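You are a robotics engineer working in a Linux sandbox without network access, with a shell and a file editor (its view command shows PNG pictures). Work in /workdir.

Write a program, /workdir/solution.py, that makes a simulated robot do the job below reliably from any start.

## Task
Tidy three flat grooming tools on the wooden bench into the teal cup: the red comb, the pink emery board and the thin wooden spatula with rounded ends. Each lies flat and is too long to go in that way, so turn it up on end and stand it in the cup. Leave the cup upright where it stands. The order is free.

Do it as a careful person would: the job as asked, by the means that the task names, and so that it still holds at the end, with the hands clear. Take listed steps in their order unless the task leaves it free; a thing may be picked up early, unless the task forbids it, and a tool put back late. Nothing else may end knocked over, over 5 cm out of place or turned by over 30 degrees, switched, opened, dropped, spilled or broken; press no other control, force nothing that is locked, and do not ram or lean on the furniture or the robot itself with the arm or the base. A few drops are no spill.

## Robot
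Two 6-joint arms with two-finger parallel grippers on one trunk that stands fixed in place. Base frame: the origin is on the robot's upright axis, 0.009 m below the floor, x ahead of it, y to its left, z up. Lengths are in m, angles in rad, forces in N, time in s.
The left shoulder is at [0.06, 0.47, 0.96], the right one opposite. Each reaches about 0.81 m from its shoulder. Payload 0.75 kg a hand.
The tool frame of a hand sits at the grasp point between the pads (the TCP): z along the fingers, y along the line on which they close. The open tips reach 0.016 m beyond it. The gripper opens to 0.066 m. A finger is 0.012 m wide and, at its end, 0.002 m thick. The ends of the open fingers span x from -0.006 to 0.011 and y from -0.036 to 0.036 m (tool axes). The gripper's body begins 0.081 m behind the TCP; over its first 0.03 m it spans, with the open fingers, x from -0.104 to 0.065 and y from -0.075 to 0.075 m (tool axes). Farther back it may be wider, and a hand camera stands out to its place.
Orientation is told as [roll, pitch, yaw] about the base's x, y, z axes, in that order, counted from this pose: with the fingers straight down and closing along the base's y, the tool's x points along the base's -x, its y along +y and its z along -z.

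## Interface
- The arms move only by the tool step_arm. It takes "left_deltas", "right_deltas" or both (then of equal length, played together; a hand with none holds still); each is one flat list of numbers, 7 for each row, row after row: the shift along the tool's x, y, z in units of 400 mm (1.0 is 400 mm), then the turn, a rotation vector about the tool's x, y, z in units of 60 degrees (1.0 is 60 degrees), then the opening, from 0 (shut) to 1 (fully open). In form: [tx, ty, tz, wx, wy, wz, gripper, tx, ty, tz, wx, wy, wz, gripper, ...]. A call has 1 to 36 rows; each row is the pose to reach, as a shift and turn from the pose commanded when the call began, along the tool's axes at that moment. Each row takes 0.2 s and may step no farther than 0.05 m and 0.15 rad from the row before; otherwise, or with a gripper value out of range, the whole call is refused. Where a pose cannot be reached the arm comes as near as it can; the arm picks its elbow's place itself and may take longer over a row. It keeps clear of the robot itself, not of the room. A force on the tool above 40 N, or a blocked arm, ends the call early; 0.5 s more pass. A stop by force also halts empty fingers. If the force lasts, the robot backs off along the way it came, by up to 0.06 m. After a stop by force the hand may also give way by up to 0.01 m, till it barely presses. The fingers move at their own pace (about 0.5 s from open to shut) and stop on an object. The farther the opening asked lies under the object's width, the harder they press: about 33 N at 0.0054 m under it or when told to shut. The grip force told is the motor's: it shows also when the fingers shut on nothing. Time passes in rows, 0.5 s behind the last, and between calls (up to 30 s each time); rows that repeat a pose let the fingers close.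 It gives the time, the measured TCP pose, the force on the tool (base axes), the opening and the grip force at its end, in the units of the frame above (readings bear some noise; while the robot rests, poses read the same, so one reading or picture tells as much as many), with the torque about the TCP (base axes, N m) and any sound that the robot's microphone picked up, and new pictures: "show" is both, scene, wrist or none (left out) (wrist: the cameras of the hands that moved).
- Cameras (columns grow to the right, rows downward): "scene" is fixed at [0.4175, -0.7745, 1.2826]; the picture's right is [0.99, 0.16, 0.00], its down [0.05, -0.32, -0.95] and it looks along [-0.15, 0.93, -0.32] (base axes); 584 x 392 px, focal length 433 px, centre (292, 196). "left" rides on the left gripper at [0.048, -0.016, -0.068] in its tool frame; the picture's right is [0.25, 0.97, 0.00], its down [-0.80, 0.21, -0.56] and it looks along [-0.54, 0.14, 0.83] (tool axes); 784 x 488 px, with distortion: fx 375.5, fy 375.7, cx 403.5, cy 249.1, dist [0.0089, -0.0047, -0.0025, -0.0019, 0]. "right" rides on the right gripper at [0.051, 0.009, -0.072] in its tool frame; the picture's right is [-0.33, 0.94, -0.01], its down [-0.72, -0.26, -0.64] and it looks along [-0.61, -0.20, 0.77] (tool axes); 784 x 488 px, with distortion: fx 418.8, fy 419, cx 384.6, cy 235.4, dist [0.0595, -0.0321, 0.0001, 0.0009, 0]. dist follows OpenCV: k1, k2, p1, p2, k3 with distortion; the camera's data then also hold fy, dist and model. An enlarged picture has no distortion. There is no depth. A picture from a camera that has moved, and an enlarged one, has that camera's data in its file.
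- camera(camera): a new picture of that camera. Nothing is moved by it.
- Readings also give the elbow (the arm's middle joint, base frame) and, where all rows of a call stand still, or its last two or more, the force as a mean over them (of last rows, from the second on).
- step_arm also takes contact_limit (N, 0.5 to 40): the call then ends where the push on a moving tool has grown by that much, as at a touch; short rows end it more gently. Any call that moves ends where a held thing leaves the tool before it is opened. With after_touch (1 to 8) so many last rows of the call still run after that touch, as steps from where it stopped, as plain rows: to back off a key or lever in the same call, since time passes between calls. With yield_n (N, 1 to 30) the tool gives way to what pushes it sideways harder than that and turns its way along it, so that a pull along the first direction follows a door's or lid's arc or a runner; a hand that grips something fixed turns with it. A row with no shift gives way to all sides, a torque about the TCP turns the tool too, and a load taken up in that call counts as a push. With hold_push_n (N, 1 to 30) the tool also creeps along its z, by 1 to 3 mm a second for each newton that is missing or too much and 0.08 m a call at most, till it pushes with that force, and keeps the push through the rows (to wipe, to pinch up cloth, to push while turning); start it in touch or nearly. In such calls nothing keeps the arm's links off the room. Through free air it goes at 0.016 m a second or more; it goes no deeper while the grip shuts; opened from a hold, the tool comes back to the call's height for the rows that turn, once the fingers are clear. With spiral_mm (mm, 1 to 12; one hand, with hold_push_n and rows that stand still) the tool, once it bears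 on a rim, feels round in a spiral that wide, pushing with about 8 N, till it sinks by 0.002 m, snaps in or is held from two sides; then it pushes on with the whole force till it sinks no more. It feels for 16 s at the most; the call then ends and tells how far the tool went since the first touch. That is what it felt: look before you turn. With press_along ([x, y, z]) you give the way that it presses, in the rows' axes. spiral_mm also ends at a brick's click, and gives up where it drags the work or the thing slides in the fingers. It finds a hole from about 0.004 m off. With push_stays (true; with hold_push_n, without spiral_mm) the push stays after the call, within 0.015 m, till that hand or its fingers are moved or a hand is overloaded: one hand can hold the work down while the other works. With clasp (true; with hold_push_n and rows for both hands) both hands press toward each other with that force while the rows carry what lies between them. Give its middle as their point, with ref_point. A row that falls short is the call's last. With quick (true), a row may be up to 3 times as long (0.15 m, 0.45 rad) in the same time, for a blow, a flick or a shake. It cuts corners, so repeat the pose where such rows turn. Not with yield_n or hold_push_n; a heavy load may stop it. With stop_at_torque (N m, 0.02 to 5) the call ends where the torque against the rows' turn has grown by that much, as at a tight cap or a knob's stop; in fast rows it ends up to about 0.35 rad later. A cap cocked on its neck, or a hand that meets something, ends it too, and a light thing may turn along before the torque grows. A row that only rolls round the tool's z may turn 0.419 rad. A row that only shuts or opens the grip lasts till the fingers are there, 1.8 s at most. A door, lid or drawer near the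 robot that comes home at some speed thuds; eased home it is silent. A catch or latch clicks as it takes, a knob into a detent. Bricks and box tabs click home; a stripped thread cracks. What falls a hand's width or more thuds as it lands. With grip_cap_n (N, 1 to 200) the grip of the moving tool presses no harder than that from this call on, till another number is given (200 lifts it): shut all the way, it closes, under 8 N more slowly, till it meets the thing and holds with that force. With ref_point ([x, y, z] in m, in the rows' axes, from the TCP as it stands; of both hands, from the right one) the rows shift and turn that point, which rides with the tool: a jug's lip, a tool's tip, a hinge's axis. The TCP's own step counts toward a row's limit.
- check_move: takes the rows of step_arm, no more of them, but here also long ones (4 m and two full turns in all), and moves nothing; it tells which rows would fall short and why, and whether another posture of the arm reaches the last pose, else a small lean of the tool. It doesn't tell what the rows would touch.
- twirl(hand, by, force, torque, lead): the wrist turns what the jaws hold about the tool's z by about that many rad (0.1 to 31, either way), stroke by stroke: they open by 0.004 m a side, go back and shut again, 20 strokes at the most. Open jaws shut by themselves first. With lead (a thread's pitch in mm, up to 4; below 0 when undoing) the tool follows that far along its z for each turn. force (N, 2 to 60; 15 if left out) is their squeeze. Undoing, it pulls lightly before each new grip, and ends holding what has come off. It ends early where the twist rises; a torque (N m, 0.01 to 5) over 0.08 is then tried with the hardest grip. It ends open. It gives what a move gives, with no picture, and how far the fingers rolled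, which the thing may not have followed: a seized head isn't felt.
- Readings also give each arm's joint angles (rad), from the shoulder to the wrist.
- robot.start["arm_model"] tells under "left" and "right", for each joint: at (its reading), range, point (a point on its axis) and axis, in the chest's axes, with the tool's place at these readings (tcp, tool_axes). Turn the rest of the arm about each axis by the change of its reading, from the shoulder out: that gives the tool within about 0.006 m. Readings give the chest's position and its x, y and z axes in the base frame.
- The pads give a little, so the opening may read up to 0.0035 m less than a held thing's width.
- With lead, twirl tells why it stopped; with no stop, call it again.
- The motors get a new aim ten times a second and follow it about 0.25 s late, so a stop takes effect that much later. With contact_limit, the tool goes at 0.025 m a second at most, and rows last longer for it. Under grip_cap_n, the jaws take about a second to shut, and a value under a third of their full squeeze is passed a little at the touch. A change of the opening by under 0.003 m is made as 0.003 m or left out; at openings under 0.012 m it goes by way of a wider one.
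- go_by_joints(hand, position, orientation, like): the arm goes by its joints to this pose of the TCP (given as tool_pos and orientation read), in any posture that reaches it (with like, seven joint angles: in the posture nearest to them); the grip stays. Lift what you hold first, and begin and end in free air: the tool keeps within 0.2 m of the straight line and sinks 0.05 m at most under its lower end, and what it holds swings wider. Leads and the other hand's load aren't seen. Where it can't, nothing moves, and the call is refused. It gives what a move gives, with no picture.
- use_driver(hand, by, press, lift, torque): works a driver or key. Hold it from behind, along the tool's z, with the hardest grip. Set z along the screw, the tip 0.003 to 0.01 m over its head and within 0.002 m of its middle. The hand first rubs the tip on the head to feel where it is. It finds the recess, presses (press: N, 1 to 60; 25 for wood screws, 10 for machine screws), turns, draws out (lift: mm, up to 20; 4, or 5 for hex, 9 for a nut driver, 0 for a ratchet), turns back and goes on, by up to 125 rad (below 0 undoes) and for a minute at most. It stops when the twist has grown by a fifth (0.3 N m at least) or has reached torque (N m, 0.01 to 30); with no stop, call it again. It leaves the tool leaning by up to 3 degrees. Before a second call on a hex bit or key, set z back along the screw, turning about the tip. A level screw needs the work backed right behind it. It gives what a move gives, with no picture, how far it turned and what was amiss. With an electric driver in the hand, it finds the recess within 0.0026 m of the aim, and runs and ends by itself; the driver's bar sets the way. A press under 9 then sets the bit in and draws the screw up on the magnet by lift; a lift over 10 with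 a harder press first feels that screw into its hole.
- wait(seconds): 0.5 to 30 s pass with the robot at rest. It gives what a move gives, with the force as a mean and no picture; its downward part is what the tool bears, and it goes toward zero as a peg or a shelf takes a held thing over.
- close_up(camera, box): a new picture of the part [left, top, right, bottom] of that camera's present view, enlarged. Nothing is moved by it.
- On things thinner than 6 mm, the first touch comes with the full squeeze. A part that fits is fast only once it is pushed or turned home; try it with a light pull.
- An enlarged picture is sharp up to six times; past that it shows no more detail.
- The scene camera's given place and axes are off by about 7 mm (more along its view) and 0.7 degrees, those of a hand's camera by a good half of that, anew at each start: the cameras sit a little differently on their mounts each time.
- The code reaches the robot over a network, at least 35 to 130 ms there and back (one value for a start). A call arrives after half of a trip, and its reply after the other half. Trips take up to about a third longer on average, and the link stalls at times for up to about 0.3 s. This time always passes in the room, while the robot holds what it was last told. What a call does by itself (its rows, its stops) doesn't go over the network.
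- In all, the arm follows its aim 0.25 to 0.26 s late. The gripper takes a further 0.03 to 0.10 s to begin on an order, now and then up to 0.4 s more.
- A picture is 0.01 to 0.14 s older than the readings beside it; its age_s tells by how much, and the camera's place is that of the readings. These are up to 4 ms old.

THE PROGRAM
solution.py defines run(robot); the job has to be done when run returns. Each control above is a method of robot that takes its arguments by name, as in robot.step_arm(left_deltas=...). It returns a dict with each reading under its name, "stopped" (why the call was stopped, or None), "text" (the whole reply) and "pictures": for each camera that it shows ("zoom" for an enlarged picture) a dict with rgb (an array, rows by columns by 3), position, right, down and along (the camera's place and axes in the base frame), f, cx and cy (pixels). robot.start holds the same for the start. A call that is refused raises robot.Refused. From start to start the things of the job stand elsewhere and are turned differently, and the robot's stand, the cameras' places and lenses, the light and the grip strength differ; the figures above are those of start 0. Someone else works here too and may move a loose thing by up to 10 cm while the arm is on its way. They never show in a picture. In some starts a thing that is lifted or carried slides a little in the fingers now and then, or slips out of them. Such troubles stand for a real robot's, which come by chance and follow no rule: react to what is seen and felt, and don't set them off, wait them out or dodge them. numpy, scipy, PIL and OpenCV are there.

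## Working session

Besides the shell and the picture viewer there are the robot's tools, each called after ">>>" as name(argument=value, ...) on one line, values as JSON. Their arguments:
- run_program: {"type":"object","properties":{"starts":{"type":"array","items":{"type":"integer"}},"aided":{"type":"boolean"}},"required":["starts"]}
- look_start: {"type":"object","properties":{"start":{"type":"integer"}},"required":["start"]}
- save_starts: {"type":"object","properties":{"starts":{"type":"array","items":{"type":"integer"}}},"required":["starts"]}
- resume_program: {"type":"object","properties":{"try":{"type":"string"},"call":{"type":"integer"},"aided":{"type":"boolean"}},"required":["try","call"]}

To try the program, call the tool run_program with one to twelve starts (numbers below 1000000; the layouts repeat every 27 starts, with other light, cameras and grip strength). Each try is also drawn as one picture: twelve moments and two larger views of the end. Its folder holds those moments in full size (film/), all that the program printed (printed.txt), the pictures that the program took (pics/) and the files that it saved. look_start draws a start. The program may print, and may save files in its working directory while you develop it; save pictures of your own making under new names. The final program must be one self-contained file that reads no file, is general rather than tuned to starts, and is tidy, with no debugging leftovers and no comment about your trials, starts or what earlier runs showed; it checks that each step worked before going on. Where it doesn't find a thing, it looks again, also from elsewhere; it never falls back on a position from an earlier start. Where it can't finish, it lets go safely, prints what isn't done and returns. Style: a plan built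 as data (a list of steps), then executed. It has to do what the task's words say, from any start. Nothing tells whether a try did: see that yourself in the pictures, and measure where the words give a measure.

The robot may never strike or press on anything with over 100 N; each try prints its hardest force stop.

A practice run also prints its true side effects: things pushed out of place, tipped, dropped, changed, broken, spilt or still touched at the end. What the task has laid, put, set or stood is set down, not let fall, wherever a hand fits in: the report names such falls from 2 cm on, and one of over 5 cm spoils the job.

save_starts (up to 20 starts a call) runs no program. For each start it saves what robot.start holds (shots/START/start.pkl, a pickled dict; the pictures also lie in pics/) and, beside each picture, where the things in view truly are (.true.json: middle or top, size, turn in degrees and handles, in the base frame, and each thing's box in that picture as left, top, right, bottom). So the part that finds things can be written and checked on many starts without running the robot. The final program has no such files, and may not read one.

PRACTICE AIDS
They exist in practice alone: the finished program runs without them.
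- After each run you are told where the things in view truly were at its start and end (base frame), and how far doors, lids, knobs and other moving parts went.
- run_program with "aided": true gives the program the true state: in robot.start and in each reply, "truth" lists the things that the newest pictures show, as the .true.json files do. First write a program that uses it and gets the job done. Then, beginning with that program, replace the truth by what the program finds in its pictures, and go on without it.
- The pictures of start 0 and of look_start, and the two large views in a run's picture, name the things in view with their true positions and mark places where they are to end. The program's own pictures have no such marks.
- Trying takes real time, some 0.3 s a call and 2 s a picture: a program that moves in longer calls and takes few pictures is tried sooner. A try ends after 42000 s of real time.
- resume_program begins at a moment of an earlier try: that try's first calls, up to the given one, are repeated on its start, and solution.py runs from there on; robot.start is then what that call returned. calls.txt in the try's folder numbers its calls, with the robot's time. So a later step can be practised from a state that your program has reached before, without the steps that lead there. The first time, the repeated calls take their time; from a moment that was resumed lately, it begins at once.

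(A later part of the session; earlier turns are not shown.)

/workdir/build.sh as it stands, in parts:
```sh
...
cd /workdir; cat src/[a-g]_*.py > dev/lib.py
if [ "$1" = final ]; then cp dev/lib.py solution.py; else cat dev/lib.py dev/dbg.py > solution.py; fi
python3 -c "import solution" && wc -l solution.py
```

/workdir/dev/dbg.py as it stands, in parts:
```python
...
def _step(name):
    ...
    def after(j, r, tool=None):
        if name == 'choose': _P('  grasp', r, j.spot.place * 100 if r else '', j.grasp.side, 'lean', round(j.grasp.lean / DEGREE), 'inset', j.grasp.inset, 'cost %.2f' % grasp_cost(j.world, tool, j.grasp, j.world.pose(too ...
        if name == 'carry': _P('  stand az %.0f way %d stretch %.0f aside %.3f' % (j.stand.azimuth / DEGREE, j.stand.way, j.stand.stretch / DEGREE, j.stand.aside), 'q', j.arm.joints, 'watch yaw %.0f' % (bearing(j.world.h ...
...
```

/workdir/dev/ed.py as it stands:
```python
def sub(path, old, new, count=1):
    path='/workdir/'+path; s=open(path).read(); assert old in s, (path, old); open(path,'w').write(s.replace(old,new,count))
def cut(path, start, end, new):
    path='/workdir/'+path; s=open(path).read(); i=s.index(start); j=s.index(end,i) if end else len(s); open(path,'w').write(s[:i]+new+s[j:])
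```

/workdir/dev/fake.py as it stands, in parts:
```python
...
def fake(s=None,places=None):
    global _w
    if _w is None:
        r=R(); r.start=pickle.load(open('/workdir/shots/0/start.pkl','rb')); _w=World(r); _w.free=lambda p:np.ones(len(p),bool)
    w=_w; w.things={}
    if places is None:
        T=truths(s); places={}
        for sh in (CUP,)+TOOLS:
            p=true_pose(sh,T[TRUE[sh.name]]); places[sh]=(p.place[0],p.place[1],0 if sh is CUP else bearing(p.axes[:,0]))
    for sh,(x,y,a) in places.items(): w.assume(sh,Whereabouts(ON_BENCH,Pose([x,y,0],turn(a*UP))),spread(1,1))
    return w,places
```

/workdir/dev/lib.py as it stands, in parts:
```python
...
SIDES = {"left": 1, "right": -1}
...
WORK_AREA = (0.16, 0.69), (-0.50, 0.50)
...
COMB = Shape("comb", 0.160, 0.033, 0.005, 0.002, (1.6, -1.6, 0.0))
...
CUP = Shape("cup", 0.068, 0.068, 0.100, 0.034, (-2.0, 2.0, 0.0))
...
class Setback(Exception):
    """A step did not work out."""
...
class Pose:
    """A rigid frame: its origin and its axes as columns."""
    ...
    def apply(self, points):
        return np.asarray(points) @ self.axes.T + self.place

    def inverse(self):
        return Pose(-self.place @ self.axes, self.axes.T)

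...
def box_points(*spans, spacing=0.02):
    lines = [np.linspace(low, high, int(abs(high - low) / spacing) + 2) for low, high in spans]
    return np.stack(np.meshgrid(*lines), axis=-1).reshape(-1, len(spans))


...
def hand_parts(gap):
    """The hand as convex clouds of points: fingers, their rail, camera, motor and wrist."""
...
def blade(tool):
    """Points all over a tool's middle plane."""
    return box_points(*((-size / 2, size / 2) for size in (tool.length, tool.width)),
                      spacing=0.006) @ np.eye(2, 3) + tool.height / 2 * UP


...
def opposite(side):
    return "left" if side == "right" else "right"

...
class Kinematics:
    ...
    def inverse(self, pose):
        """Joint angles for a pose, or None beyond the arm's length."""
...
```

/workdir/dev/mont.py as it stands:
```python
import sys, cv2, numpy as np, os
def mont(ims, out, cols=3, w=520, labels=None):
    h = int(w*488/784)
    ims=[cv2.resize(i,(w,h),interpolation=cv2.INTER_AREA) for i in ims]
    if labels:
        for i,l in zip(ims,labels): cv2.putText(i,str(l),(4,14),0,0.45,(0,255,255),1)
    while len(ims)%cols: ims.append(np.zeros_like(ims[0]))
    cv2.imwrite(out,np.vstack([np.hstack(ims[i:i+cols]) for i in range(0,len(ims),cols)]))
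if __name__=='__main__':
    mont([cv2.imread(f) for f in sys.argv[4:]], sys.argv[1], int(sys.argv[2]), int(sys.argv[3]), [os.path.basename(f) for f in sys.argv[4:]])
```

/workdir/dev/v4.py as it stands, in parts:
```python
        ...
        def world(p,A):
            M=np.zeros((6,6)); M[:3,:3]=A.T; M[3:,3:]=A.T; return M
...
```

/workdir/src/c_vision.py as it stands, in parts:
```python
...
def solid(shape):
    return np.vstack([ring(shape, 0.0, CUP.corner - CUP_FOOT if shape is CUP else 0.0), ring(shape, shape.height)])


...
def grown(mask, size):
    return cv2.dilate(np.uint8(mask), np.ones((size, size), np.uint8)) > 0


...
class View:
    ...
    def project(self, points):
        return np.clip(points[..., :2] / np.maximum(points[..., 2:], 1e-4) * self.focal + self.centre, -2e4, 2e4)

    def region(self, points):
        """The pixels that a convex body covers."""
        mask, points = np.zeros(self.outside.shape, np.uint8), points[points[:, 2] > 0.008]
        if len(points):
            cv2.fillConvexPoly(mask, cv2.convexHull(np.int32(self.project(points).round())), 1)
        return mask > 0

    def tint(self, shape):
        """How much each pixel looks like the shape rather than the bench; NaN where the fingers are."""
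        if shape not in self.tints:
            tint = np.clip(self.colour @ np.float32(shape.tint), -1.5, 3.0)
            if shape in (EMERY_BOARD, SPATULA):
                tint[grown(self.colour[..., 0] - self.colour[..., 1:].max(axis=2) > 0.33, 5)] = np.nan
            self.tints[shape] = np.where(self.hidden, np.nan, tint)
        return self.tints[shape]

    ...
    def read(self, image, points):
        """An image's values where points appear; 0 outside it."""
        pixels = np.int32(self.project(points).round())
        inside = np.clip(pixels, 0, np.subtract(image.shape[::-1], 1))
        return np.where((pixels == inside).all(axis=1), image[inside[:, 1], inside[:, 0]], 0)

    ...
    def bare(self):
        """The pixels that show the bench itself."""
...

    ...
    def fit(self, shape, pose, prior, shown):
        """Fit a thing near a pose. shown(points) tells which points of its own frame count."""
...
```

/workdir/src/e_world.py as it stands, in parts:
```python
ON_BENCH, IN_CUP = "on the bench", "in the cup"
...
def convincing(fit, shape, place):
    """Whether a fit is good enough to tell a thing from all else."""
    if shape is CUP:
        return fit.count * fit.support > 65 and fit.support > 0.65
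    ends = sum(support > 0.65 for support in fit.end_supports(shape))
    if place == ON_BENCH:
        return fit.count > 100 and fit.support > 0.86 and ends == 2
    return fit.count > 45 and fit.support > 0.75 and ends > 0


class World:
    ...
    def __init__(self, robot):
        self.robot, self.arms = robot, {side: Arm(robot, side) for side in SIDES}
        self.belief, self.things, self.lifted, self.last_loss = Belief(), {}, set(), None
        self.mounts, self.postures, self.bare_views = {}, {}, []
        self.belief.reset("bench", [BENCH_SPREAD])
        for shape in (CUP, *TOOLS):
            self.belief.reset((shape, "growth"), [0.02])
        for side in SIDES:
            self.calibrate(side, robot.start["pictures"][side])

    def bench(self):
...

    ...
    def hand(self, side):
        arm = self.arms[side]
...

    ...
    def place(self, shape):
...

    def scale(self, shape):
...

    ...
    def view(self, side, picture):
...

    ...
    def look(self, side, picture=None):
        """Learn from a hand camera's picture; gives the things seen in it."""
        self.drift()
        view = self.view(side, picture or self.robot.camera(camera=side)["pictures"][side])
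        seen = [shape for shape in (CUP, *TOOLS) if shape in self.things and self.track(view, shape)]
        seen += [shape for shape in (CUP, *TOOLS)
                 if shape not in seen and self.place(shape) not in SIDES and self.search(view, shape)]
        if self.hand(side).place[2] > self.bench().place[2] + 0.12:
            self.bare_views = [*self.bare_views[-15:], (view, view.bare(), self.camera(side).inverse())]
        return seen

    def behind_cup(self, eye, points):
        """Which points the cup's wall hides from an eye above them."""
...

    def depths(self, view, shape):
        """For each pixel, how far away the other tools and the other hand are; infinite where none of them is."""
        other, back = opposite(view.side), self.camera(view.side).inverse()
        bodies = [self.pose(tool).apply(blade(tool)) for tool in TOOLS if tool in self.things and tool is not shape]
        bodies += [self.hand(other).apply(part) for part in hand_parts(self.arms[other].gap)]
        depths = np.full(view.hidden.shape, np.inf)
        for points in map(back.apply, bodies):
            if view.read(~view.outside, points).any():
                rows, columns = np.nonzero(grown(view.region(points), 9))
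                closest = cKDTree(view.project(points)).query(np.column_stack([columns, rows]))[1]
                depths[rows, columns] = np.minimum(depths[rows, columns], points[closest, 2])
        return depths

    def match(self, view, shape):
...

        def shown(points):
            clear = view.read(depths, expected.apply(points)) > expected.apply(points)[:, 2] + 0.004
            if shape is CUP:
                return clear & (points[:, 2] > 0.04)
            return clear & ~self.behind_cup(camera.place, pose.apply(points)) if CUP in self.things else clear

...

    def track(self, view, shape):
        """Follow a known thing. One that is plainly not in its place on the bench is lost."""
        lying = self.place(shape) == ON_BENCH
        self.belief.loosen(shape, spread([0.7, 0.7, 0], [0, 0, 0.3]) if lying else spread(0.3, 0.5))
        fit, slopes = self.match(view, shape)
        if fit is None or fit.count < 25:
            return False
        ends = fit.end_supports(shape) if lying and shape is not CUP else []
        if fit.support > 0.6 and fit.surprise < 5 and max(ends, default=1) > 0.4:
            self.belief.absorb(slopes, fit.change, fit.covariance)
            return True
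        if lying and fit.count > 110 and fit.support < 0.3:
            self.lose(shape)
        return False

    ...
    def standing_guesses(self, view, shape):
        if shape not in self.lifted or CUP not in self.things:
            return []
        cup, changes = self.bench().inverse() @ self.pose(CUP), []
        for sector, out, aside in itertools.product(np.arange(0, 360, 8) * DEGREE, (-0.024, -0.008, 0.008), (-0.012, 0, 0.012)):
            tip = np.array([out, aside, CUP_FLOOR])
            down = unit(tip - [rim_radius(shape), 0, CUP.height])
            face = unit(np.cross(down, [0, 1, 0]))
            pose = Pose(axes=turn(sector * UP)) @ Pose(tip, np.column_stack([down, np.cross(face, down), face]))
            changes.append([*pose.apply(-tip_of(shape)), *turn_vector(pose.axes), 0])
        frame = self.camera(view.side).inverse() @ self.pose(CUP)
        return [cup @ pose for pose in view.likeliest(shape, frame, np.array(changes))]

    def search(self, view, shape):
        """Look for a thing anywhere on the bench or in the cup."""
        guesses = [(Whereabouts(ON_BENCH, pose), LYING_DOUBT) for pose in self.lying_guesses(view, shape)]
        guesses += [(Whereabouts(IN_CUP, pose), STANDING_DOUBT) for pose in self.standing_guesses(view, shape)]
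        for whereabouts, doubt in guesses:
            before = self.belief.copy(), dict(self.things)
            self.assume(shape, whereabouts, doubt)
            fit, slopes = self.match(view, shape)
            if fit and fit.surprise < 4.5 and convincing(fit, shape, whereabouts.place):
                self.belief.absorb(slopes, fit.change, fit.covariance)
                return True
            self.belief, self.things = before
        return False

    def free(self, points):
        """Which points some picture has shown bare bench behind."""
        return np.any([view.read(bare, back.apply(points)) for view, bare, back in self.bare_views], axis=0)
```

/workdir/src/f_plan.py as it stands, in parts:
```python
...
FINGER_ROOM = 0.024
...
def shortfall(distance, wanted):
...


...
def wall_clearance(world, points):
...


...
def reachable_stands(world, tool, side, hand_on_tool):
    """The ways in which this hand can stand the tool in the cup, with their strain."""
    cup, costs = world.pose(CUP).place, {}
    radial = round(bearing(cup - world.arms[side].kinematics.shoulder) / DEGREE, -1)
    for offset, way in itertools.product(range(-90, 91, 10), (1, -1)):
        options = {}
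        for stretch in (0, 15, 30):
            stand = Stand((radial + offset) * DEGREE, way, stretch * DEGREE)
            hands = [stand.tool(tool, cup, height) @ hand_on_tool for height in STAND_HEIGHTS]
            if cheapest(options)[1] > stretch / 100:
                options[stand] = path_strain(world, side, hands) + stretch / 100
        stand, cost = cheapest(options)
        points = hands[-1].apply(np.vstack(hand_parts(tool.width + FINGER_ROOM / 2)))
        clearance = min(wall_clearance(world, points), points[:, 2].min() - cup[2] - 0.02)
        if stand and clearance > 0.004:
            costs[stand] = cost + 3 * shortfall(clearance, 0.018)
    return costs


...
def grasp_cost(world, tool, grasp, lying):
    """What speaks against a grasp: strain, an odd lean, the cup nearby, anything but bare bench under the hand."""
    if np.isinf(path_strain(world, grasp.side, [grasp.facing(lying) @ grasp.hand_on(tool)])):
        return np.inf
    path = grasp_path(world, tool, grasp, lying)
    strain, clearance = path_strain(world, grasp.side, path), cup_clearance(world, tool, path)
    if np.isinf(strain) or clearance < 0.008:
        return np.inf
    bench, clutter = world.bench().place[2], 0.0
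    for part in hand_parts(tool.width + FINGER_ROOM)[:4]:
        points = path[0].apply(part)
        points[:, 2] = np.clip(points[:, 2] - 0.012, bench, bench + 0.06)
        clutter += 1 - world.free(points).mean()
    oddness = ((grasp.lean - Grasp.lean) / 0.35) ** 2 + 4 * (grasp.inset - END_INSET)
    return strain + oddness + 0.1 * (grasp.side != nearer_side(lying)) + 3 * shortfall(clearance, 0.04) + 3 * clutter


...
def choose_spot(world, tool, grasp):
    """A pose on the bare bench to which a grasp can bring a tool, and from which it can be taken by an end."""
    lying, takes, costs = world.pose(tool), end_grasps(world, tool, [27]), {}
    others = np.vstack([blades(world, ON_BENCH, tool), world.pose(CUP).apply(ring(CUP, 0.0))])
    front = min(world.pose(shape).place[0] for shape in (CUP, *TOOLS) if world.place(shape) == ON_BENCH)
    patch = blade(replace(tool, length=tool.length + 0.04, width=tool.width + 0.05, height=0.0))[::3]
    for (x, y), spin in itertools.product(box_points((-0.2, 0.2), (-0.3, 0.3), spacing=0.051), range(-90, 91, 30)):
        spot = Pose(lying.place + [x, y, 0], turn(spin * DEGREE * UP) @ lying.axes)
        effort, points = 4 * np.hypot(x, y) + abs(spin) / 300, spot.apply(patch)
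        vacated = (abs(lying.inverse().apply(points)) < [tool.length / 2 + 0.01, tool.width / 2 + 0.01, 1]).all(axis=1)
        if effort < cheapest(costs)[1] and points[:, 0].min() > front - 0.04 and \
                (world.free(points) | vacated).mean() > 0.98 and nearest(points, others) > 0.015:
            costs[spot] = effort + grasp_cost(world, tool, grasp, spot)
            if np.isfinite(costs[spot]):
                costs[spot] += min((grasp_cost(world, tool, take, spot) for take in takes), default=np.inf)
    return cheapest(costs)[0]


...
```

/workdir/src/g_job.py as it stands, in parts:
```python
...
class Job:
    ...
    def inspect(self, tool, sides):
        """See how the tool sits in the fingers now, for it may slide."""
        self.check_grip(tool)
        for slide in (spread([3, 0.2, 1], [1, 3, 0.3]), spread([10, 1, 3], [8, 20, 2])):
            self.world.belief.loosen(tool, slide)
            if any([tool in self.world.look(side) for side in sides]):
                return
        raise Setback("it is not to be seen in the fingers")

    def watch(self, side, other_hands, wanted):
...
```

View /workdir/pics/a.png

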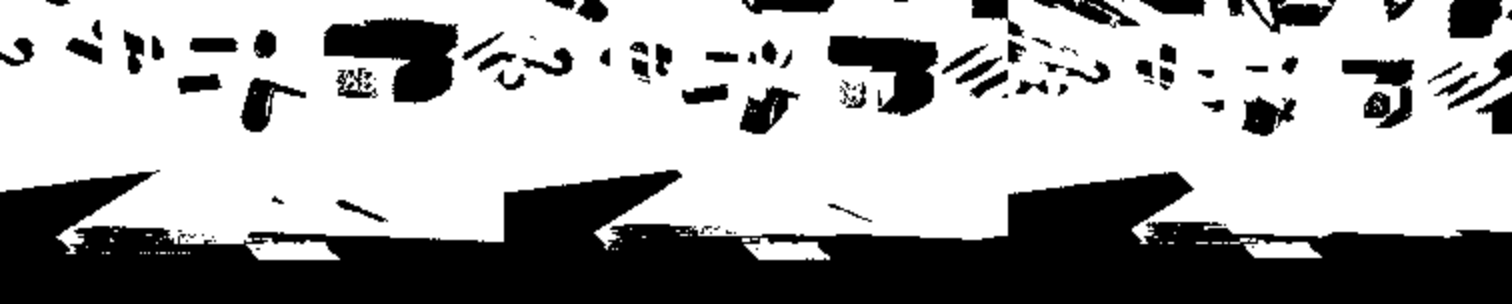

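```bash
cd /workdir && python3 - <<'E'
import sys,cv2,glob
sys.path.insert(0,'dev')
from mont import mont
import pickle
run='runs/010_start8'
log=pickle.load(open(run+'/log.pkl','rb'))
files=sorted(glob.glob(run+'/pics/*.png')); keys=[(i,s) for i,l in enumerate(log) for s in sorted(l[2]['pictures'])]; F=dict(zip(keys,files))
mont([cv2.imread(F[214,'left']),cv2.imread(run+'/film/10_275s.png')],'pics/b.png',2,760,['214','275'])
E
```

```text
(no output)
```

View /workdir/pics/b.png

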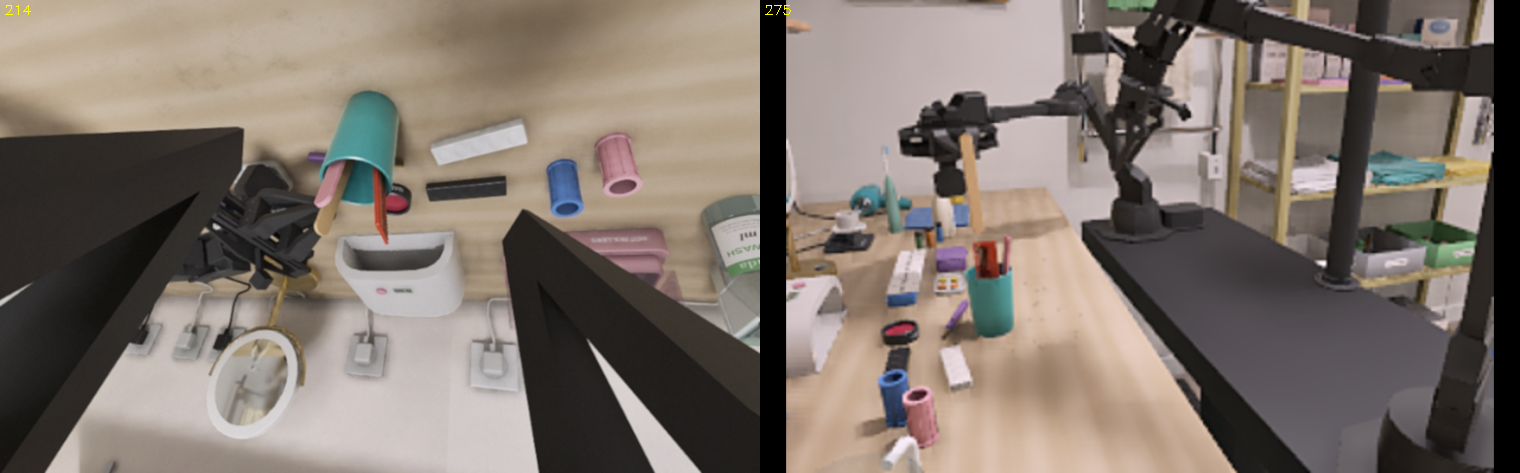

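```bash
cd /workdir && head -32 runs/010_start37/dbg.txt | cut -c1-150; python3 dev/show.py 10.37 3 0 5 28 33 40
```

```text
0   look l ['cu'] ?cu n152 s0.94 u1.3 
0   look r ['em', 'sp'] ?em n160 s1.00 u0.7 | ?sp n160 s1.00 u0.9 
0 CLEAR_HANDS None t 0
5   look l ['cu', 'em'] em n47 s1.00 u4.2 
6   look r ['em', 'sp']  
6 LOCATE comb t 9.8
9   look l ['cu', 'em', 'sp']  
12   look r ['cu', 'em', 'sp']  
15   look l []  
18   look r ['em', 'sp']  
21   look l ['cu', 'em', 'sp']  
24   look r ['cu', 'em', 'sp', 'co'] ?co n160 s1.00 u1.8 
24 CHOOSE comb t 43.0
24   grasp ()  left lean 27 inset 0.023 cost 0.00 at [34.3 28.  86.2]
24 APPROACH comb t 43.0
28   look l ['cu', 'co'] co n40 s0.90 u0.6[0.8] 
31   look l ['co'] co n89 s0.87 u1.2 
33   look l ['co'] co n111 s0.90 u0.9 
34 PINCH comb t 62.0
39   feel True [-1.3 -1.9 -2.  -0.7  0. ] Fz [ 4.8  6.2  6.1 10.7 14.1]
40   look l ['co'] co n160 s0.82 u4.5[0.7 0.7] 
40 ### PRINT Setback in pinch (comb): the fingers came down beside the place
40 BACK_OUT comb t 67.0
44 LOCATE comb t 74.4
44 CHOOSE comb t 74.4
44   grasp ()  left lean 27 inset 0.023 cost 0.00 at [33.9 27.6 86.1]
44 APPROACH comb t 74.4
45   look l ['cu', 'co', 'sp'] co n43 s0.77 u1.4[0.8] 
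48   look l ['co'] co n89 s0.85 u1.7 
50   look l ['co'] co n115 s0.90 u1.1 
51 PINCH comb t 82.8
57   feel True [-2.2 -0.8 -2.5 -2.7 -0.1  0. ] Fz [ 5.   6.   6.   4.8  9.9 14. ]
```

View /workdir/pics/a.png

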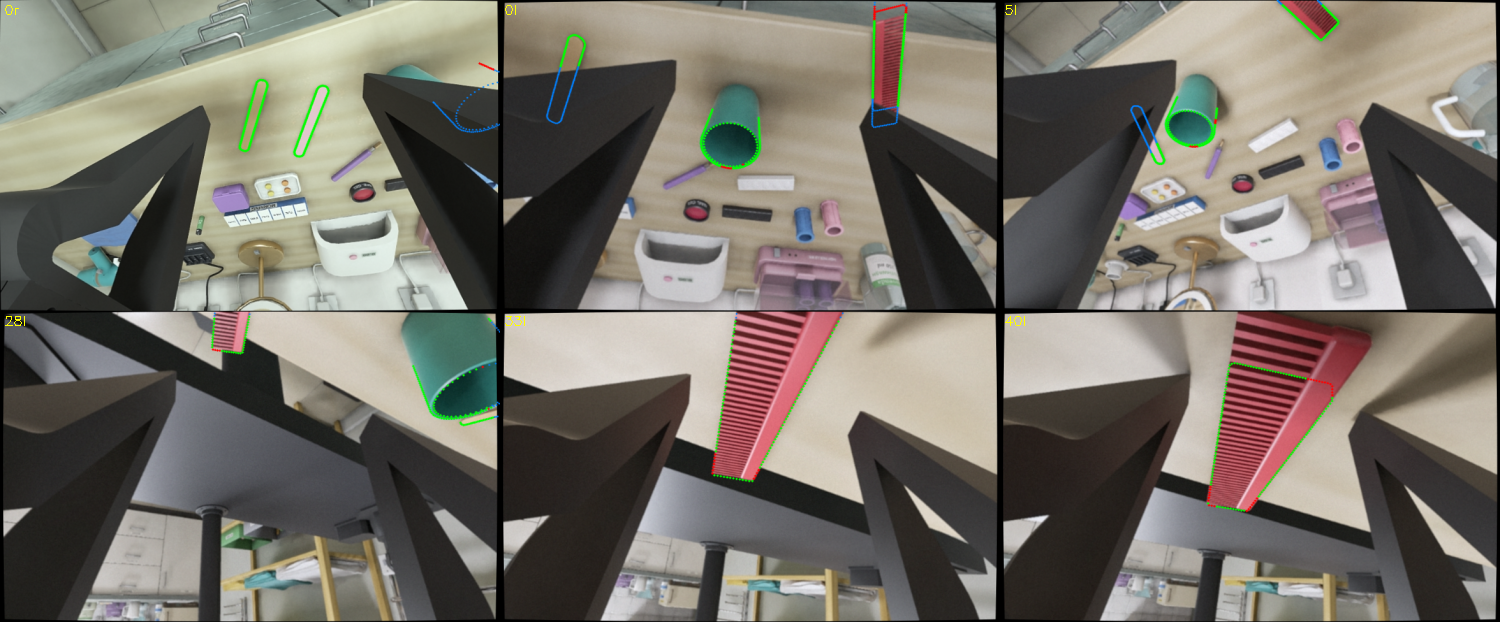

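```bash
cd /workdir/dev && python3 - <<'E'
from ed import *
sub('src/c_vision.py','''np.float32(shape.tint), -1.5, 3.0)''','''np.float32(shape.tint), -1.5, 1.0 if shape is COMB else 3.0)''')
p='src/e_world.py'
cut(p,'''        seen = [shape for shape in (CUP, *TOOLS) if shape in self.things and self.track''','''        if self.hand(side).place[2] >''','''        found = {shape: self.track(view, shape) if shape in self.things else False for shape in (CUP, *TOOLS)}
        seen = [shape for shape in found if found[shape]]
        for shape in found:
            if found[shape] is False and self.place(shape) not in SIDES and self.search(view, shape, seen):
                seen.append(shape)
''')
cut(p,'''    def depths(self''','''        def shown(points):''','''    def depths(self, view, shape, taken):
        """For each pixel, how far away the other tools and the other hand are; 0 where a taken tool is."""
        other, back = opposite(view.side), self.camera(view.side).inverse()
        bodies = [(self.pose(tool).apply(blade(tool)), tool in taken)
                  for tool in TOOLS if tool in self.things and tool is not shape]
        bodies += [(self.hand(other).apply(part), False) for part in hand_parts(self.arms[other].gap)]
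        depths = np.full(view.hidden.shape, np.inf)
        for body, in_front in bodies:
            points = back.apply(body)
            if view.read(~view.outside, points).any():
                rows, columns = np.nonzero(grown(view.region(points), 9))
                closest = cKDTree(view.project(points)).query(np.column_stack([columns, rows]))[1]
                depths[rows, columns] = 0 if in_front else np.minimum(depths[rows, columns], points[closest, 2])
        return depths

    def match(self, view, shape, taken=()):
        """Fit a thing near where it is believed to be; gives the fit and its slopes, or None if it is out of view."""
        camera, pose = self.camera(view.side), self.pose(shape)
        expected = camera.inverse() @ pose @ Pose(axes=np.eye(3) * self.scale(shape))
        if not view.read(~view.outside, expected.apply(solid(shape))).any():
            return None, None
        depths = self.depths(view, shape, taken)

''')
cut(p,'''    def track(self''','''        lying = self.place''','''    def track(self, view, shape):
        """Follow a known thing: True if it shows, False if it should but does not, None if it cannot show.

        One that is plainly not in its place on the bench is lost.
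        """
''')
sub(p,'''        if fit is None or fit.count < 25:
            return False''','''        if fit is None or fit.count < 25:
            return None''')
sub(p,'''        if shape not in self.lifted or CUP not in self.things:''','''        if shape not in self.lifted or CUP not in self.things or view.side in map(self.place, TOOLS):''')
sub(p,'''    def search(self, view, shape):
        """Look for a thing anywhere on the bench or in the cup."""''','''    def search(self, view, shape, taken):
        """Look for a thing anywhere on the bench or in the cup, except where the taken things show."""''')
sub(p,'''            fit, slopes = self.match(view, shape)
            if fit and''','''            fit, slopes = self.match(view, shape, taken)
            if fit and''')
sub(p,'fit.count > 45 and fit.support > 0.75 and ends > 0','fit.count > 45 and fit.support > 0.8 and ends > 0')
cut(p,'''    def free(self''',None,'''    def bare(self, points):
        """Which points some picture has shown bare bench behind."""
        return np.any([view.read(bare, back.apply(points)) for view, bare, back in self.bare_views], axis=0)

    def clutter(self, points, margin):
        """The share of these points under which, within a margin, some thing may stand."""
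        heights = points[:, 2] - margin - self.bench().place[2]
        probes = self.bench().apply(np.column_stack([points[:, :2], np.clip(heights, 0, 0.06)]))
        return np.mean(~self.bare(probes) & (points[:, 0] > self.front + 0.04) & (heights < 0.09))
''')
sub(p,'''self.camera(side).inverse())]
        return seen''','''self.camera(side).inverse())]
            grid = self.bench().apply(box_points(*WORK_AREA, spacing=0.01) @ np.eye(2, 3))
            self.front = np.percentile(np.append(grid[self.bare(grid), 0], self.front), 3)
        return seen''')
sub(p,'''self.mounts, self.postures, self.bare_views = {}, {}, []''','''self.mounts, self.postures, self.bare_views, self.front = {}, {}, [], WORK_AREA[0][0]''')
p='src/f_plan.py'
sub(p,'''        points = hands[-1].apply(np.vstack(hand_parts(tool.width + FINGER_ROOM / 2)))
        clearance = min(wall_clearance(world, points), points[:, 2].min() - cup[2] - 0.02)
        if stand and clearance > 0.004:
            costs[stand] = cost + 3 * shortfall(clearance, 0.018)
''','''        points = hands[-1].apply(np.vstack(hand_parts(tool.width + FINGER_ROOM / 2)))
        clearance, heights = wall_clearance(world, points), points[:, 2] - cup[2]
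        if stand and clearance > 0.004 and heights.min() > 0.035:
            costs[stand] = (cost + 3 * shortfall(clearance, 0.018) + 3 * shortfall(heights.min() - 0.03, 0.035)
                            + 2 * world.clutter(points[heights < heights.min() + 0.02], 0.025))
''')
cut(p,'''    bench, clutter = world.bench().place[2], 0.0''','''    oddness''','''    clutter = sum(world.clutter(path[0].apply(part), 0.012) for part in hand_parts(tool.width + FINGER_ROOM)[:4])
''')
sub(p,'world.free(points)','world.bare(points)')
sub(p,'''    front = min(world.pose(shape).place[0] for shape in (CUP, *TOOLS) if world.place(shape) == ON_BENCH)
''','')
sub(p,'points[:, 0].min() > front - 0.04','points[:, 0].min() > world.front + 0.02')
p='src/g_job.py'
sub(p,'''                return
        raise Setback("it is not to be seen in the fingers")''','''                return
            sides = list(SIDES)
        raise Setback("it is not to be seen in the fingers")''')
sub('dev/fake.py','_w.free=lambda','_w.bare=lambda')
sub('dev/dbg.py',"'at', j.world.pose(tool).place * 100)","'at', j.world.pose(tool).place * 100, 'front %.2f' % j.world.front)")
E
cd .. && ./build.sh && cd dev && timeout 560 python3 t4.py
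```

```text
1620 solution.py
0 co l l27 g0.1 az-100/-1 s0 a0 t99 f99 st0.0 | em r l27 g0.0 az110/-1 s0 a-6 t12 f38 st0.0 | sp r l27 g0.0 az10/-1 s0 a-6 t11 f26 st0.0 3s
1 co l l27 g0.0 az-100/-1 s0 a0 t99 f99 st0.0 | em r l12 g0.7 az80/1 s0 a0 t4 f4 st0.3 | sp r l19 g0.2 az90/-1 s0 a0 t20 f47 st0.0 3s
2 co l l19 g0.2 az20/1 s0 a0 t99 f99 st0.0 | em r l27 g0.0 az0/-1 s15 a6 t16 f42 st0.1 | sp r l27 g0.0 az90/-1 s0 a6 t10 f24 st0.0 3s
3 co l l27 g0.0 az-110/-1 s0 a0 t99 f99 st0.0 | em r l12 g0.9 az0/1 s0 a0 t2 f3 st0.0 | sp r l27 g0.0 az29/-1 s0 a0 t13 f36 st0.0 3s
4 co l l27 g0.0 az-90/-1 s30 a0 t99 f99 st0.0 | em r l27 g0.0 az90/-1 s30 a-6 t21 f50 st0.1 | sp r l27 g0.0 az10/-1 s0 a-6 t8 f19 st0.1 2s
5 co l l27 g0.0 az-20/1 s0 a0 t99 f99 st0.0 | em l l27 g0.1 az-90/-1 s0 a-6 t11 f25 st0.0 | sp r l27 g0.0 az29/-1 s0 a0 t10 f31 st0.0 3s
6 co l l27 g0.0 az-110/-1 s0 a0 t99 f99 st0.0 | em r l27 g0.0 az100/-1 s0 a-6 t12 f38 st0.0 | sp r l27 g0.0 az20/-1 s0 a0 t8 f21 st0.0 3s
7 co l l27 g0.0 az-100/-1 s15 a0 t99 f99 st0.0 | em r l27 g0.0 az100/-1 s15 a-6 t16 f42 st0.0 | sp r l27 g0.0 az10/-1 s0 a-6 t10 f24 st0.0 3s
8 co l l27 g0.0 az-100/-1 s15 a0 t99 f99 st0.0 | em l l27 g0.1 az0/-1 s0 a-6 t8 f21 st0.3 | sp r l19 g0.2 az100/-1 s0 a-6 t12 f25 st0.0 3s
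9 co l l27 g0.0 az-90/-1 s15 a0 t99 f99 st0.0 | em r l27 g0.0 az100/-1 s30 a-6 t19 f46 st0.5 | sp r l27 g0.0 az10/-1 s0 a-6 t9 f21 st0.0 3s
10 co l l27 g0.0 az-110/-1 s0 a0 t99 f99 st0.0 | em r l27 g1.9 az100/-1 s15 a-6 t12 f38 st0.0 | sp r l27 g0.0 az29/-1 s0 a6 t10 f20 st0.0 3s
11 co l l27 g0.0 az-90/-1 s0 a0 t99 f99 st0.0 | em r l27 g0.0 az119/-1 s0 a-6 t12 f38 st0.0 | sp r l19 g0.2 az20/-1 s0 a-6 t11 f26 st0.0 4s
12 co l l27 g0.0 az10/-1 s0 a0 t99 f99 st0.0 | SHIFT l i0.100 l33 [0. 0.] | em l l27 g0.0 az-119/-1 s0 a0 t10 f31 st0.0 | sp r l19 g0.2 az119/-1 s0 a-6 t11 f26 st0.0 5s
13 co l l19 g0.2 az20/1 s15 a0 t99 f99 st0.0 | em r l27 g0.0 az0/-1 s30 a6 t16 f42 st0.0 | sp r l27 g0.0 az90/-1 s0 a6 t10 f24 st0.0 3s
14 co l l27 g0.0 az-100/-1 s0 a0 t99 f99 st0.0 | em r l27 g0.0 az100/-1 s0 a-6 t16 f42 st0.0 | sp r l27 g0.1 az10/-1 s0 a-6 t10 f24 st0.0 3s
15 co l l27 g0.0 az-100/-1 s0 a0 t99 f99 st0.0 | em r l27 g0.0 az110/-1 s0 a-6 t12 f38 st0.0 | sp r l27 g0.0 az10/-1 s0 a-6 t11 f26 st0.0 4s
```

>>> run_program(starts=[35,38,13,14,15,30], aided=true)

```text
start 35: the program crashed; ended at 0 s after 0 calls; force stops 0; side effects: none; picture: runs/011_start35/film.png
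truly, at the start (base frame, m): wide comb middle [0.33, 0.238, 0.858], turned 85.0 degrees; rinse cup middle [0.47, -0.01, 0.905], turned -163.0 degrees; emery board middle [0.309, -0.041, 0.858], turned 168.0 degrees; wooden spatula middle [0.272, -0.238, 0.857], turned 156.0 degrees; gel brush middle [0.53, -0.055, 0.861], turned -108.0 degrees; vitamin tablet middle [0.526, -0.191, 0.863], turned -98.0 degrees; nail swatch stick middle [0.535, 0.094, 0.862], turned -83.0 degrees; vitamin tablet middle [0.525, -0.224, 0.863], turned -94.0 degrees; pill dish middle [0.533, -0.207, 0.862], turned -93.0 degrees; vitamin tablet middle [0.548, -0.192, 0.863], turned -86.0 degrees; vitamin tablet middle [0.547, -0.226, 0.863], turned -87.0 degrees; hair roller middle [0.573, 0.226, 0.885], turned -93.0 degrees; retainer case lid middle [0.527, -0.317, 0.884], turned to -0.0 degrees (shut 0.0, open 115.0); hair roller middle [0.601, 0.18, 0.885], turned -93.0 degrees; retainer case middle [0.527, -0.317, 0.868], turned -93.0 degrees; morning monday lid middle [0.612, -0.164, 0.881], turned to -0.0 degrees (shut 0.0, open 120.0)
truly, at the end (base frame, m): wide comb middle [0.33, 0.238, 0.858], turned 85.0 degrees; rinse cup middle [0.47, -0.01, 0.905], turned -163.0 degrees; emery board middle [0.309, -0.041, 0.858], turned 168.0 degrees; wooden spatula middle [0.272, -0.238, 0.857], turned 156.0 degrees; gel brush middle [0.53, -0.055, 0.861], turned -108.0 degrees; vitamin tablet middle [0.526, -0.191, 0.863], turned -98.0 degrees; nail swatch stick middle [0.535, 0.094, 0.862], turned -83.0 degrees; vitamin tablet middle [0.525, -0.224, 0.863], turned -94.0 degrees; pill dish middle [0.533, -0.207, 0.862], turned -93.0 degrees; vitamin tablet middle [0.548, -0.192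, 0.863], turned -86.0 degrees; vitamin tablet middle [0.547, -0.226, 0.863], turned -87.0 degrees; hair roller middle [0.573, 0.226, 0.885], turned -93.0 degrees; retainer case lid middle [0.527, -0.317, 0.884], turned to -0.0 degrees (shut 0.0, open 115.0); hair roller middle [0.601, 0.18, 0.885], turned -93.0 degrees; retainer case middle [0.527, -0.317, 0.868], turned -93.0 degrees; morning monday lid middle [0.612, -0.164, 0.881], turned to -0.0 degrees (shut 0.0, open 120.0)
truly, parts that move: retainer case lid turns from 0 (shut) to 115 (open) degrees: -0 at the start, -0 to -0 on the way, -0 at the end; morning monday lid turns from 0 (shut) to 120 (open) degrees: -0 at the start, -0 to -0 on the way, -0 at the end
Traceback (most recent call last):
  File "solution.py", line 1612, in run
    try: _run(robot)
         ~~~~^^^^^^^
  File "solution.py", line 1520, in run
    job, missing = Job(robot), TOOLS
                   ~~~^^^^^^^
  File "solution.py", line 1227, in __init__
    self.world.look(side, robot.start["pictures"][side])
    ~~~~~~~~~~~~~~~^^^^^^^^^^^^^^^^^^^^^^^^^^^^^^^^^^^^^
  File "solution.py", line 1555, in g
    r = f(self, *a, **k)
  File "solution.py", line 776, in look
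    if found[shape] is False and self.place(shape) not in SIDES and self.search(view, shape, seen):
                                                                    ~~~~~~~~~~~^^^^^^^^^^^^^^^^^^^
  File "solution.py", line 1555, in g
    r = f(self, *a, **k)
  File "solution.py", line 874, in search
    fit, slopes = self.match(view, shape, taken)
                  ~~~~~~~~~~^^^^^^^^^^^^^^^^^^^^
  File "solution.py", line 1556, in g
    if after: after(self, r, *a)
              ~~~~~^^^^^^^^^^^^^
TypeError: _match() takes 4 positional arguments but 5 were given

start 38: the program crashed; ended at 0 s after 0 calls; force stops 0; side effects: none; picture: runs/011_start38/film.png
truly, at the start (base frame, m): wide comb middle [0.472, 0.11, 0.868], turned 175.0 degrees; rinse cup middle [0.407, -0.097, 0.915], turned -150.0 degrees; emery board middle [0.493, -0.126, 0.868], turned -10.0 degrees; wooden spatula middle [0.386, -0.253, 0.867], turned -76.0 degrees; retainer case lid middle [0.554, -0.325, 0.893], turned to -0.0 degrees (shut 0.0, open 115.0); vitamin tablet middle [0.556, -0.235, 0.872], turned -97.0 degrees; vitamin tablet middle [0.559, -0.197, 0.872], turned -101.0 degrees; pill dish middle [0.566, -0.216, 0.871], turned -96.0 degrees; retainer case middle [0.554, -0.325, 0.877], turned -96.0 degrees; vitamin tablet middle [0.581, -0.238, 0.872], turned -90.0 degrees; vitamin tablet middle [0.585, -0.199, 0.872], turned -90.0 degrees; gel brush middle [0.58, -0.079, 0.871], turned -96.0 degrees; water jug middle [0.662, 0.407, 0.928], turned -116.0 degrees; hand wash pump middle [0.54, -0.545, 1.013], slid to -0.0 (shut 0.0, open 0.013)
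truly, at the end (base frame, m): wide comb middle [0.472, 0.11, 0.868], turned 175.0 degrees; rinse cup middle [0.407, -0.097, 0.915], turned -150.0 degrees; emery board middle [0.493, -0.126, 0.868], turned -10.0 degrees; wooden spatula middle [0.386, -0.253, 0.867], turned -76.0 degrees; retainer case lid middle [0.554, -0.325, 0.893], turned to -0.0 degrees (shut 0.0, open 115.0); vitamin tablet middle [0.556, -0.235, 0.872], turned -97.0 degrees; vitamin tablet middle [0.559, -0.197, 0.872], turned -101.0 degrees; pill dish middle [0.566, -0.216, 0.871], turned -96.0 degrees; retainer case middle [0.554, -0.325, 0.877], turned -96.0 degrees; vitamin tablet middle [0.581, -0.238, 0.872], turned -90.0 degrees; vitamin tablet middle [0.585, -0.199, 0.872], turned -90.0 degrees; gel brush middle [0.58, -0.079, 0.871], turned -96.0 degrees; water jug middle [0.662, 0.407, 0.928], turned -116.0 degrees; hand wash pump middle [0.54, -0.545, 1.013], slid to -0.0 (shut 0.0, open 0.013)
truly, parts that move: retainer case lid turns from 0 (shut) to 115 (open) degrees: -0 at the start, -0 to -0 on the way, -0 at the end; hand wash pump slides from 0 (shut) to 13 (open) mm: -0 at the start, -0 to -0 on the way, -0 at the end
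Traceback (most recent call last):
  File "solution.py", line 1612, in run
    try: _run(robot)
         ~~~~^^^^^^^
  File "solution.py", line 1520, in run
    job, missing = Job(robot), TOOLS
                   ~~~^^^^^^^
  File "solution.py", line 1227, in __init__
    self.world.look(side, robot.start["pictures"][side])
    ~~~~~~~~~~~~~~~^^^^^^^^^^^^^^^^^^^^^^^^^^^^^^^^^^^^^
  File "solution.py", line 1555, in g
    r = f(self, *a, **k)
  File "solution.py", line 776, in look
    if found[shape] is False and self.place(shape) not in SIDES and self.search(view, shape, seen):
                                                                    ~~~~~~~~~~~^^^^^^^^^^^^^^^^^^^
  File "solution.py", line 1555, in g
    r = f(self, *a, **k)
  File "solution.py", line 874, in search
    fit, slopes = self.match(view, shape, taken)
                  ~~~~~~~~~~^^^^^^^^^^^^^^^^^^^^
  File "solution.py", line 1556, in g
    if after: after(self, r, *a)
              ~~~~~^^^^^^^^^^^^^
TypeError: _match() takes 4 positional arguments but 5 were given

start 13: the program crashed; ended at 0 s after 0 calls; force stops 0; side effects: none; picture: runs/011_start13/film.png
truly, at the start (base frame, m): wide comb middle [0.458, 0.218, 0.87], turned -28.0 degrees; rinse cup middle [0.455, 0.064, 0.918], turned 13.0 degrees; emery board middle [0.463, -0.128, 0.87], turned 80.0 degrees; wooden spatula middle [0.435, -0.221, 0.87], turned -86.0 degrees; nail swatch stick middle [0.575, 0.167, 0.874], turned -116.0 degrees; gel brush middle [0.586, 0.024, 0.874], turned -110.0 degrees; vitamin tablet middle [0.601, -0.131, 0.875], turned -92.0 degrees
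truly, at the end (base frame, m): wide comb middle [0.458, 0.218, 0.87], turned -28.0 degrees; rinse cup middle [0.455, 0.064, 0.918], turned 13.0 degrees; emery board middle [0.463, -0.128, 0.87], turned 80.0 degrees; wooden spatula middle [0.435, -0.221, 0.87], turned -86.0 degrees; nail swatch stick middle [0.575, 0.167, 0.874], turned -116.0 degrees; gel brush middle [0.586, 0.024, 0.874], turned -110.0 degrees; vitamin tablet middle [0.601, -0.131, 0.875], turned -92.0 degrees
Traceback (most recent call last):
  File "solution.py", line 1612, in run
    try: _run(robot)
         ~~~~^^^^^^^
  File "solution.py", line 1520, in run
    job, missing = Job(robot), TOOLS
                   ~~~^^^^^^^
  File "solution.py", line 1227, in __init__
    self.world.look(side, robot.start["pictures"][side])
    ~~~~~~~~~~~~~~~^^^^^^^^^^^^^^^^^^^^^^^^^^^^^^^^^^^^^
  File "solution.py", line 1555, in g
    r = f(self, *a, **k)
  File "solution.py", line 776, in look
    if found[shape] is False and self.place(shape) not in SIDES and self.search(view, shape, seen):
                                                                    ~~~~~~~~~~~^^^^^^^^^^^^^^^^^^^
  File "solution.py", line 1555, in g
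    r = f(self, *a, **k)
  File "solution.py", line 874, in search
    fit, slopes = self.match(view, shape, taken)
                  ~~~~~~~~~~^^^^^^^^^^^^^^^^^^^^
  File "solution.py", line 1556, in g
    if after: after(self, r, *a)
              ~~~~~^^^^^^^^^^^^^
TypeError: _match() takes 4 positional arguments but 5 were given

start 14: the program crashed; ended at 0 s after 0 calls; force stops 0; side effects: none; picture: runs/011_start14/film.png
truly, at the start (base frame, m): wide comb middle [0.56, 0.259, 0.862], turned -5.0 degrees; rinse cup middle [0.442, -0.01, 0.909], turned 63.0 degrees; emery board middle [0.374, -0.124, 0.862], turned 167.0 degrees; wooden spatula middle [0.505, -0.201, 0.861], turned 136.0 degrees; gel brush middle [0.622, 0.028, 0.865], turned -55.0 degrees
truly, at the end (base frame, m): wide comb middle [0.56, 0.259, 0.862], turned -5.0 degrees; rinse cup middle [0.442, -0.01, 0.909], turned 63.0 degrees; emery board middle [0.374, -0.124, 0.862], turned 167.0 degrees; wooden spatula middle [0.505, -0.201, 0.861], turned 136.0 degrees; gel brush middle [0.622, 0.028, 0.865], turned -55.0 degrees
Traceback (most recent call last):
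  File "solution.py", line 1612, in run
    try: _run(robot)
         ~~~~^^^^^^^
  File "solution.py", line 1520, in run
    job, missing = Job(robot), TOOLS
                   ~~~^^^^^^^
  File "solution.py", line 1227, in __init__
    self.world.look(side, robot.start["pictures"][side])
    ~~~~~~~~~~~~~~~^^^^^^^^^^^^^^^^^^^^^^^^^^^^^^^^^^^^^
  File "solution.py", line 1555, in g
    r = f(self, *a, **k)
  File "solution.py", line 776, in look
    if found[shape] is False and self.place(shape) not in SIDES and self.search(view, shape, seen):
                                                                    ~~~~~~~~~~~^^^^^^^^^^^^^^^^^^^
  File "solution.py", line 1555, in g
    r = f(self, *a, **k)
  File "solution.py", line 874, in search
    fit, slopes = self.match(view, shape, taken)
                  ~~~~~~~~~~^^^^^^^^^^^^^^^^^^^^
  File "solution.py", line 1556, in g
    if after: after(self, r, *a)
              ~~~~~^^^^^^^^^^^^^
TypeError: _match() takes 4 positional arguments but 5 were given

start 15: the program crashed; ended at 0 s after 0 calls; force stops 0; side effects: none; picture: runs/011_start15/film.png
truly, at the start (base frame, m): wide comb middle [0.378, 0.177, 0.856], turned -91.0 degrees; rinse cup middle [0.42, -0.048, 0.904], turned -138.0 degrees; emery board middle [0.376, -0.247, 0.856], turned -10.0 degrees; wooden spatula middle [0.486, -0.266, 0.855], turned -13.0 degrees; water jug middle [0.68, 0.412, 0.916], turned -113.0 degrees; bangle middle [0.654, 0.534, 0.858], turned -93.0 degrees; vitamin tablet middle [0.58, -0.167, 0.861], turned -86.0 degrees; vitamin tablet middle [0.586, -0.202, 0.861], turned -82.0 degrees; pill dish middle [0.59, -0.182, 0.86], turned -81.0 degrees; denture middle [0.652, 0.62, 0.865],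 turned -93.0 degrees; vitamin tablet middle [0.603, -0.163, 0.861], turned -74.0 degrees; vitamin tablet middle [0.609, -0.199, 0.861], turned -75.0 degrees; retainer case lid middle [0.608, -0.324, 0.882], turned to -0.0 degrees (shut 0.0, open 115.0); gel brush middle [0.6, -0.054, 0.859], turned -48.0 degrees; mouthwash cap middle [0.794, 0.352, 1.007], turned -93.0 degrees; bangle middle [0.729, 0.53, 0.857], turned -93.0 degrees
truly, at the end (base frame, m): wide comb middle [0.378, 0.177, 0.856], turned -91.0 degrees; rinse cup middle [0.42, -0.048, 0.904], turned -138.0 degrees; emery board middle [0.376, -0.247, 0.856], turned -10.0 degrees; wooden spatula middle [0.486, -0.266, 0.855], turned -13.0 degrees; water jug middle [0.68, 0.412, 0.916], turned -113.0 degrees; bangle middle [0.654, 0.534, 0.858], turned -93.0 degrees; vitamin tablet middle [0.58, -0.167, 0.861], turned -86.0 degrees; vitamin tablet middle [0.586, -0.202, 0.861], turned -82.0 degrees; pill dish middle [0.59, -0.182, 0.86], turned -81.0 degrees; denture middle [0.652, 0.62, 0.865], turned -93.0 degrees; vitamin tablet middle [0.603, -0.163, 0.861], turned -74.0 degrees; vitamin tablet middle [0.609, -0.199, 0.861], turned -75.0 degrees; retainer case lid middle [0.608, -0.324, 0.882], turned to -0.0 degrees (shut 0.0, open 115.0); gel brush middle [0.6, -0.054, 0.859], turned -48.0 degrees; mouthwash cap middle [0.794, 0.352, 1.007], turned -93.0 degrees; bangle middle [0.729, 0.53, 0.857], turned -93.0 degrees
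truly, parts that move: retainer case lid turns from 0 (shut) to 115 (open) degrees: -0 at the start, -0 to -0 on the way, -0 at the end
Traceback (most recent call last):
  File "solution.py", line 1612, in run
    try: _run(robot)
         ~~~~^^^^^^^
  File "solution.py", line 1520, in run
    job, missing = Job(robot), TOOLS
                   ~~~^^^^^^^
  File "solution.py", line 1227, in __init__
    self.world.look(side, robot.start["pictures"][side])
    ~~~~~~~~~~~~~~~^^^^^^^^^^^^^^^^^^^^^^^^^^^^^^^^^^^^^
  File "solution.py", line 1555, in g
    r = f(self, *a, **k)
  File "solution.py", line 776, in look
    if found[shape] is False and self.place(shape) not in SIDES and self.search(view, shape, seen):
                                                                    ~~~~~~~~~~~^^^^^^^^^^^^^^^^^^^
  File "solution.py", line 1555, in g
    r = f(self, *a, **k)
  File "solution.py", line 874, in search
    fit, slopes = self.match(view, shape, taken)
                  ~~~~~~~~~~^^^^^^^^^^^^^^^^^^^^
  File "solution.py", line 1556, in g
    if after: after(self, r, *a)
              ~~~~~^^^^^^^^^^^^^
TypeError: _match() takes 4 positional arguments but 5 were given

start 30: the program crashed; ended at 0 s after 0 calls; force stops 0; side effects: none; picture: runs/011_start30/film.png
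truly, at the start (base frame, m): wide comb middle [0.45, 0.172, 0.872], turned -110.0 degrees; rinse cup middle [0.33, 0.015, 0.92], turned -151.0 degrees; emery board middle [0.402, -0.071, 0.872], turned 77.0 degrees; wooden spatula middle [0.368, -0.156, 0.871], turned 104.0 degrees; vitamin tablet middle [0.528, -0.143, 0.877], turned -99.0 degrees; vitamin tablet middle [0.526, -0.181, 0.877], turned -95.0 degrees; pill dish middle [0.534, -0.162, 0.876], turned -94.0 degrees; gel brush middle [0.544, -0.024, 0.875], turned -94.0 degrees; vitamin tablet middle [0.553, -0.144, 0.877], turned -88.0 degrees; nail swatch stick middle [0.558, 0.117, 0.876], turned -94.0 degrees; vitamin tablet middle [0.551, -0.183, 0.877], turned -88.0 degrees; retainer case lid middle [0.526, -0.271, 0.897], turned to -0.0 degrees (shut 0.0, open 115.0); retainer case middle [0.527, -0.271, 0.882], turned -94.0 degrees; hair roller middle [0.583, 0.271, 0.899], turned -94.0 degrees; morning monday lid middle [0.614, -0.133, 0.892], turned to -0.0 degrees (shut 0.0, open 120.0); morning tuesday lid middle [0.612, -0.161, 0.892], turned to -0.0 degrees (shut 0.0, open 120.0)
truly, at the end (base frame, m): wide comb middle [0.45, 0.172, 0.872], turned -110.0 degrees; rinse cup middle [0.33, 0.015, 0.92], turned -151.0 degrees; emery board middle [0.402, -0.071, 0.872], turned 77.0 degrees; wooden spatula middle [0.368, -0.156, 0.871], turned 104.0 degrees; vitamin tablet middle [0.528, -0.143, 0.877], turned -99.0 degrees; vitamin tablet middle [0.526, -0.181, 0.877], turned -95.0 degrees; pill dish middle [0.534, -0.162, 0.876], turned -94.0 degrees; gel brush middle [0.544, -0.024, 0.875], turned -94.0 degrees; vitamin tablet middle [0.553, -0.144, 0.877], turned -88.0 degrees;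 nail swatch stick middle [0.558, 0.117, 0.876], turned -94.0 degrees; vitamin tablet middle [0.551, -0.183, 0.877], turned -88.0 degrees; retainer case lid middle [0.526, -0.271, 0.897], turned to -0.0 degrees (shut 0.0, open 115.0); retainer case middle [0.527, -0.271, 0.882], turned -94.0 degrees; hair roller middle [0.583, 0.271, 0.899], turned -94.0 degrees; morning monday lid middle [0.614, -0.133, 0.892], turned to -0.0 degrees (shut 0.0, open 120.0); morning tuesday lid middle [0.612, -0.161, 0.892], turned to -0.0 degrees (shut 0.0, open 120.0)
truly, parts that move: retainer case lid turns from 0 (shut) to 115 (open) degrees: -0 at the start, -0 to -0 on the way, -0 at the end; morning monday lid turns from 0 (shut) to 120 (open) degrees: -0 at the start, -0 to -0 on the way, -0 at the end; morning tuesday lid turns from 0 (shut) to 120 (open) degrees: -0 at the start, -0 to -0 on the way, -0 at the end
Traceback (most recent call last):
  File "solution.py", line 1612, in run
    try: _run(robot)
         ~~~~^^^^^^^
  File "solution.py", line 1520, in run
    job, missing = Job(robot), TOOLS
                   ~~~^^^^^^^
  File "solution.py", line 1227, in __init__
    self.world.look(side, robot.start["pictures"][side])
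    ~~~~~~~~~~~~~~~^^^^^^^^^^^^^^^^^^^^^^^^^^^^^^^^^^^^^
  File "solution.py", line 1555, in g
    r = f(self, *a, **k)
  File "solution.py", line 776, in look
    if found[shape] is False and self.place(shape) not in SIDES and self.search(view, shape, seen):
                                                                    ~~~~~~~~~~~^^^^^^^^^^^^^^^^^^^
  File "solution.py", line 1555, in g
    r = f(self, *a, **k)
  File "solution.py", line 874, in search
    fit, slopes = self.match(view, shape, taken)
                  ~~~~~~~~~~^^^^^^^^^^^^^^^^^^^^
  File "solution.py", line 1556, in g
    if after: after(self, r, *a)
              ~~~~~^^^^^^^^^^^^^
TypeError: _match() takes 4 positional arguments but 5 were given
```

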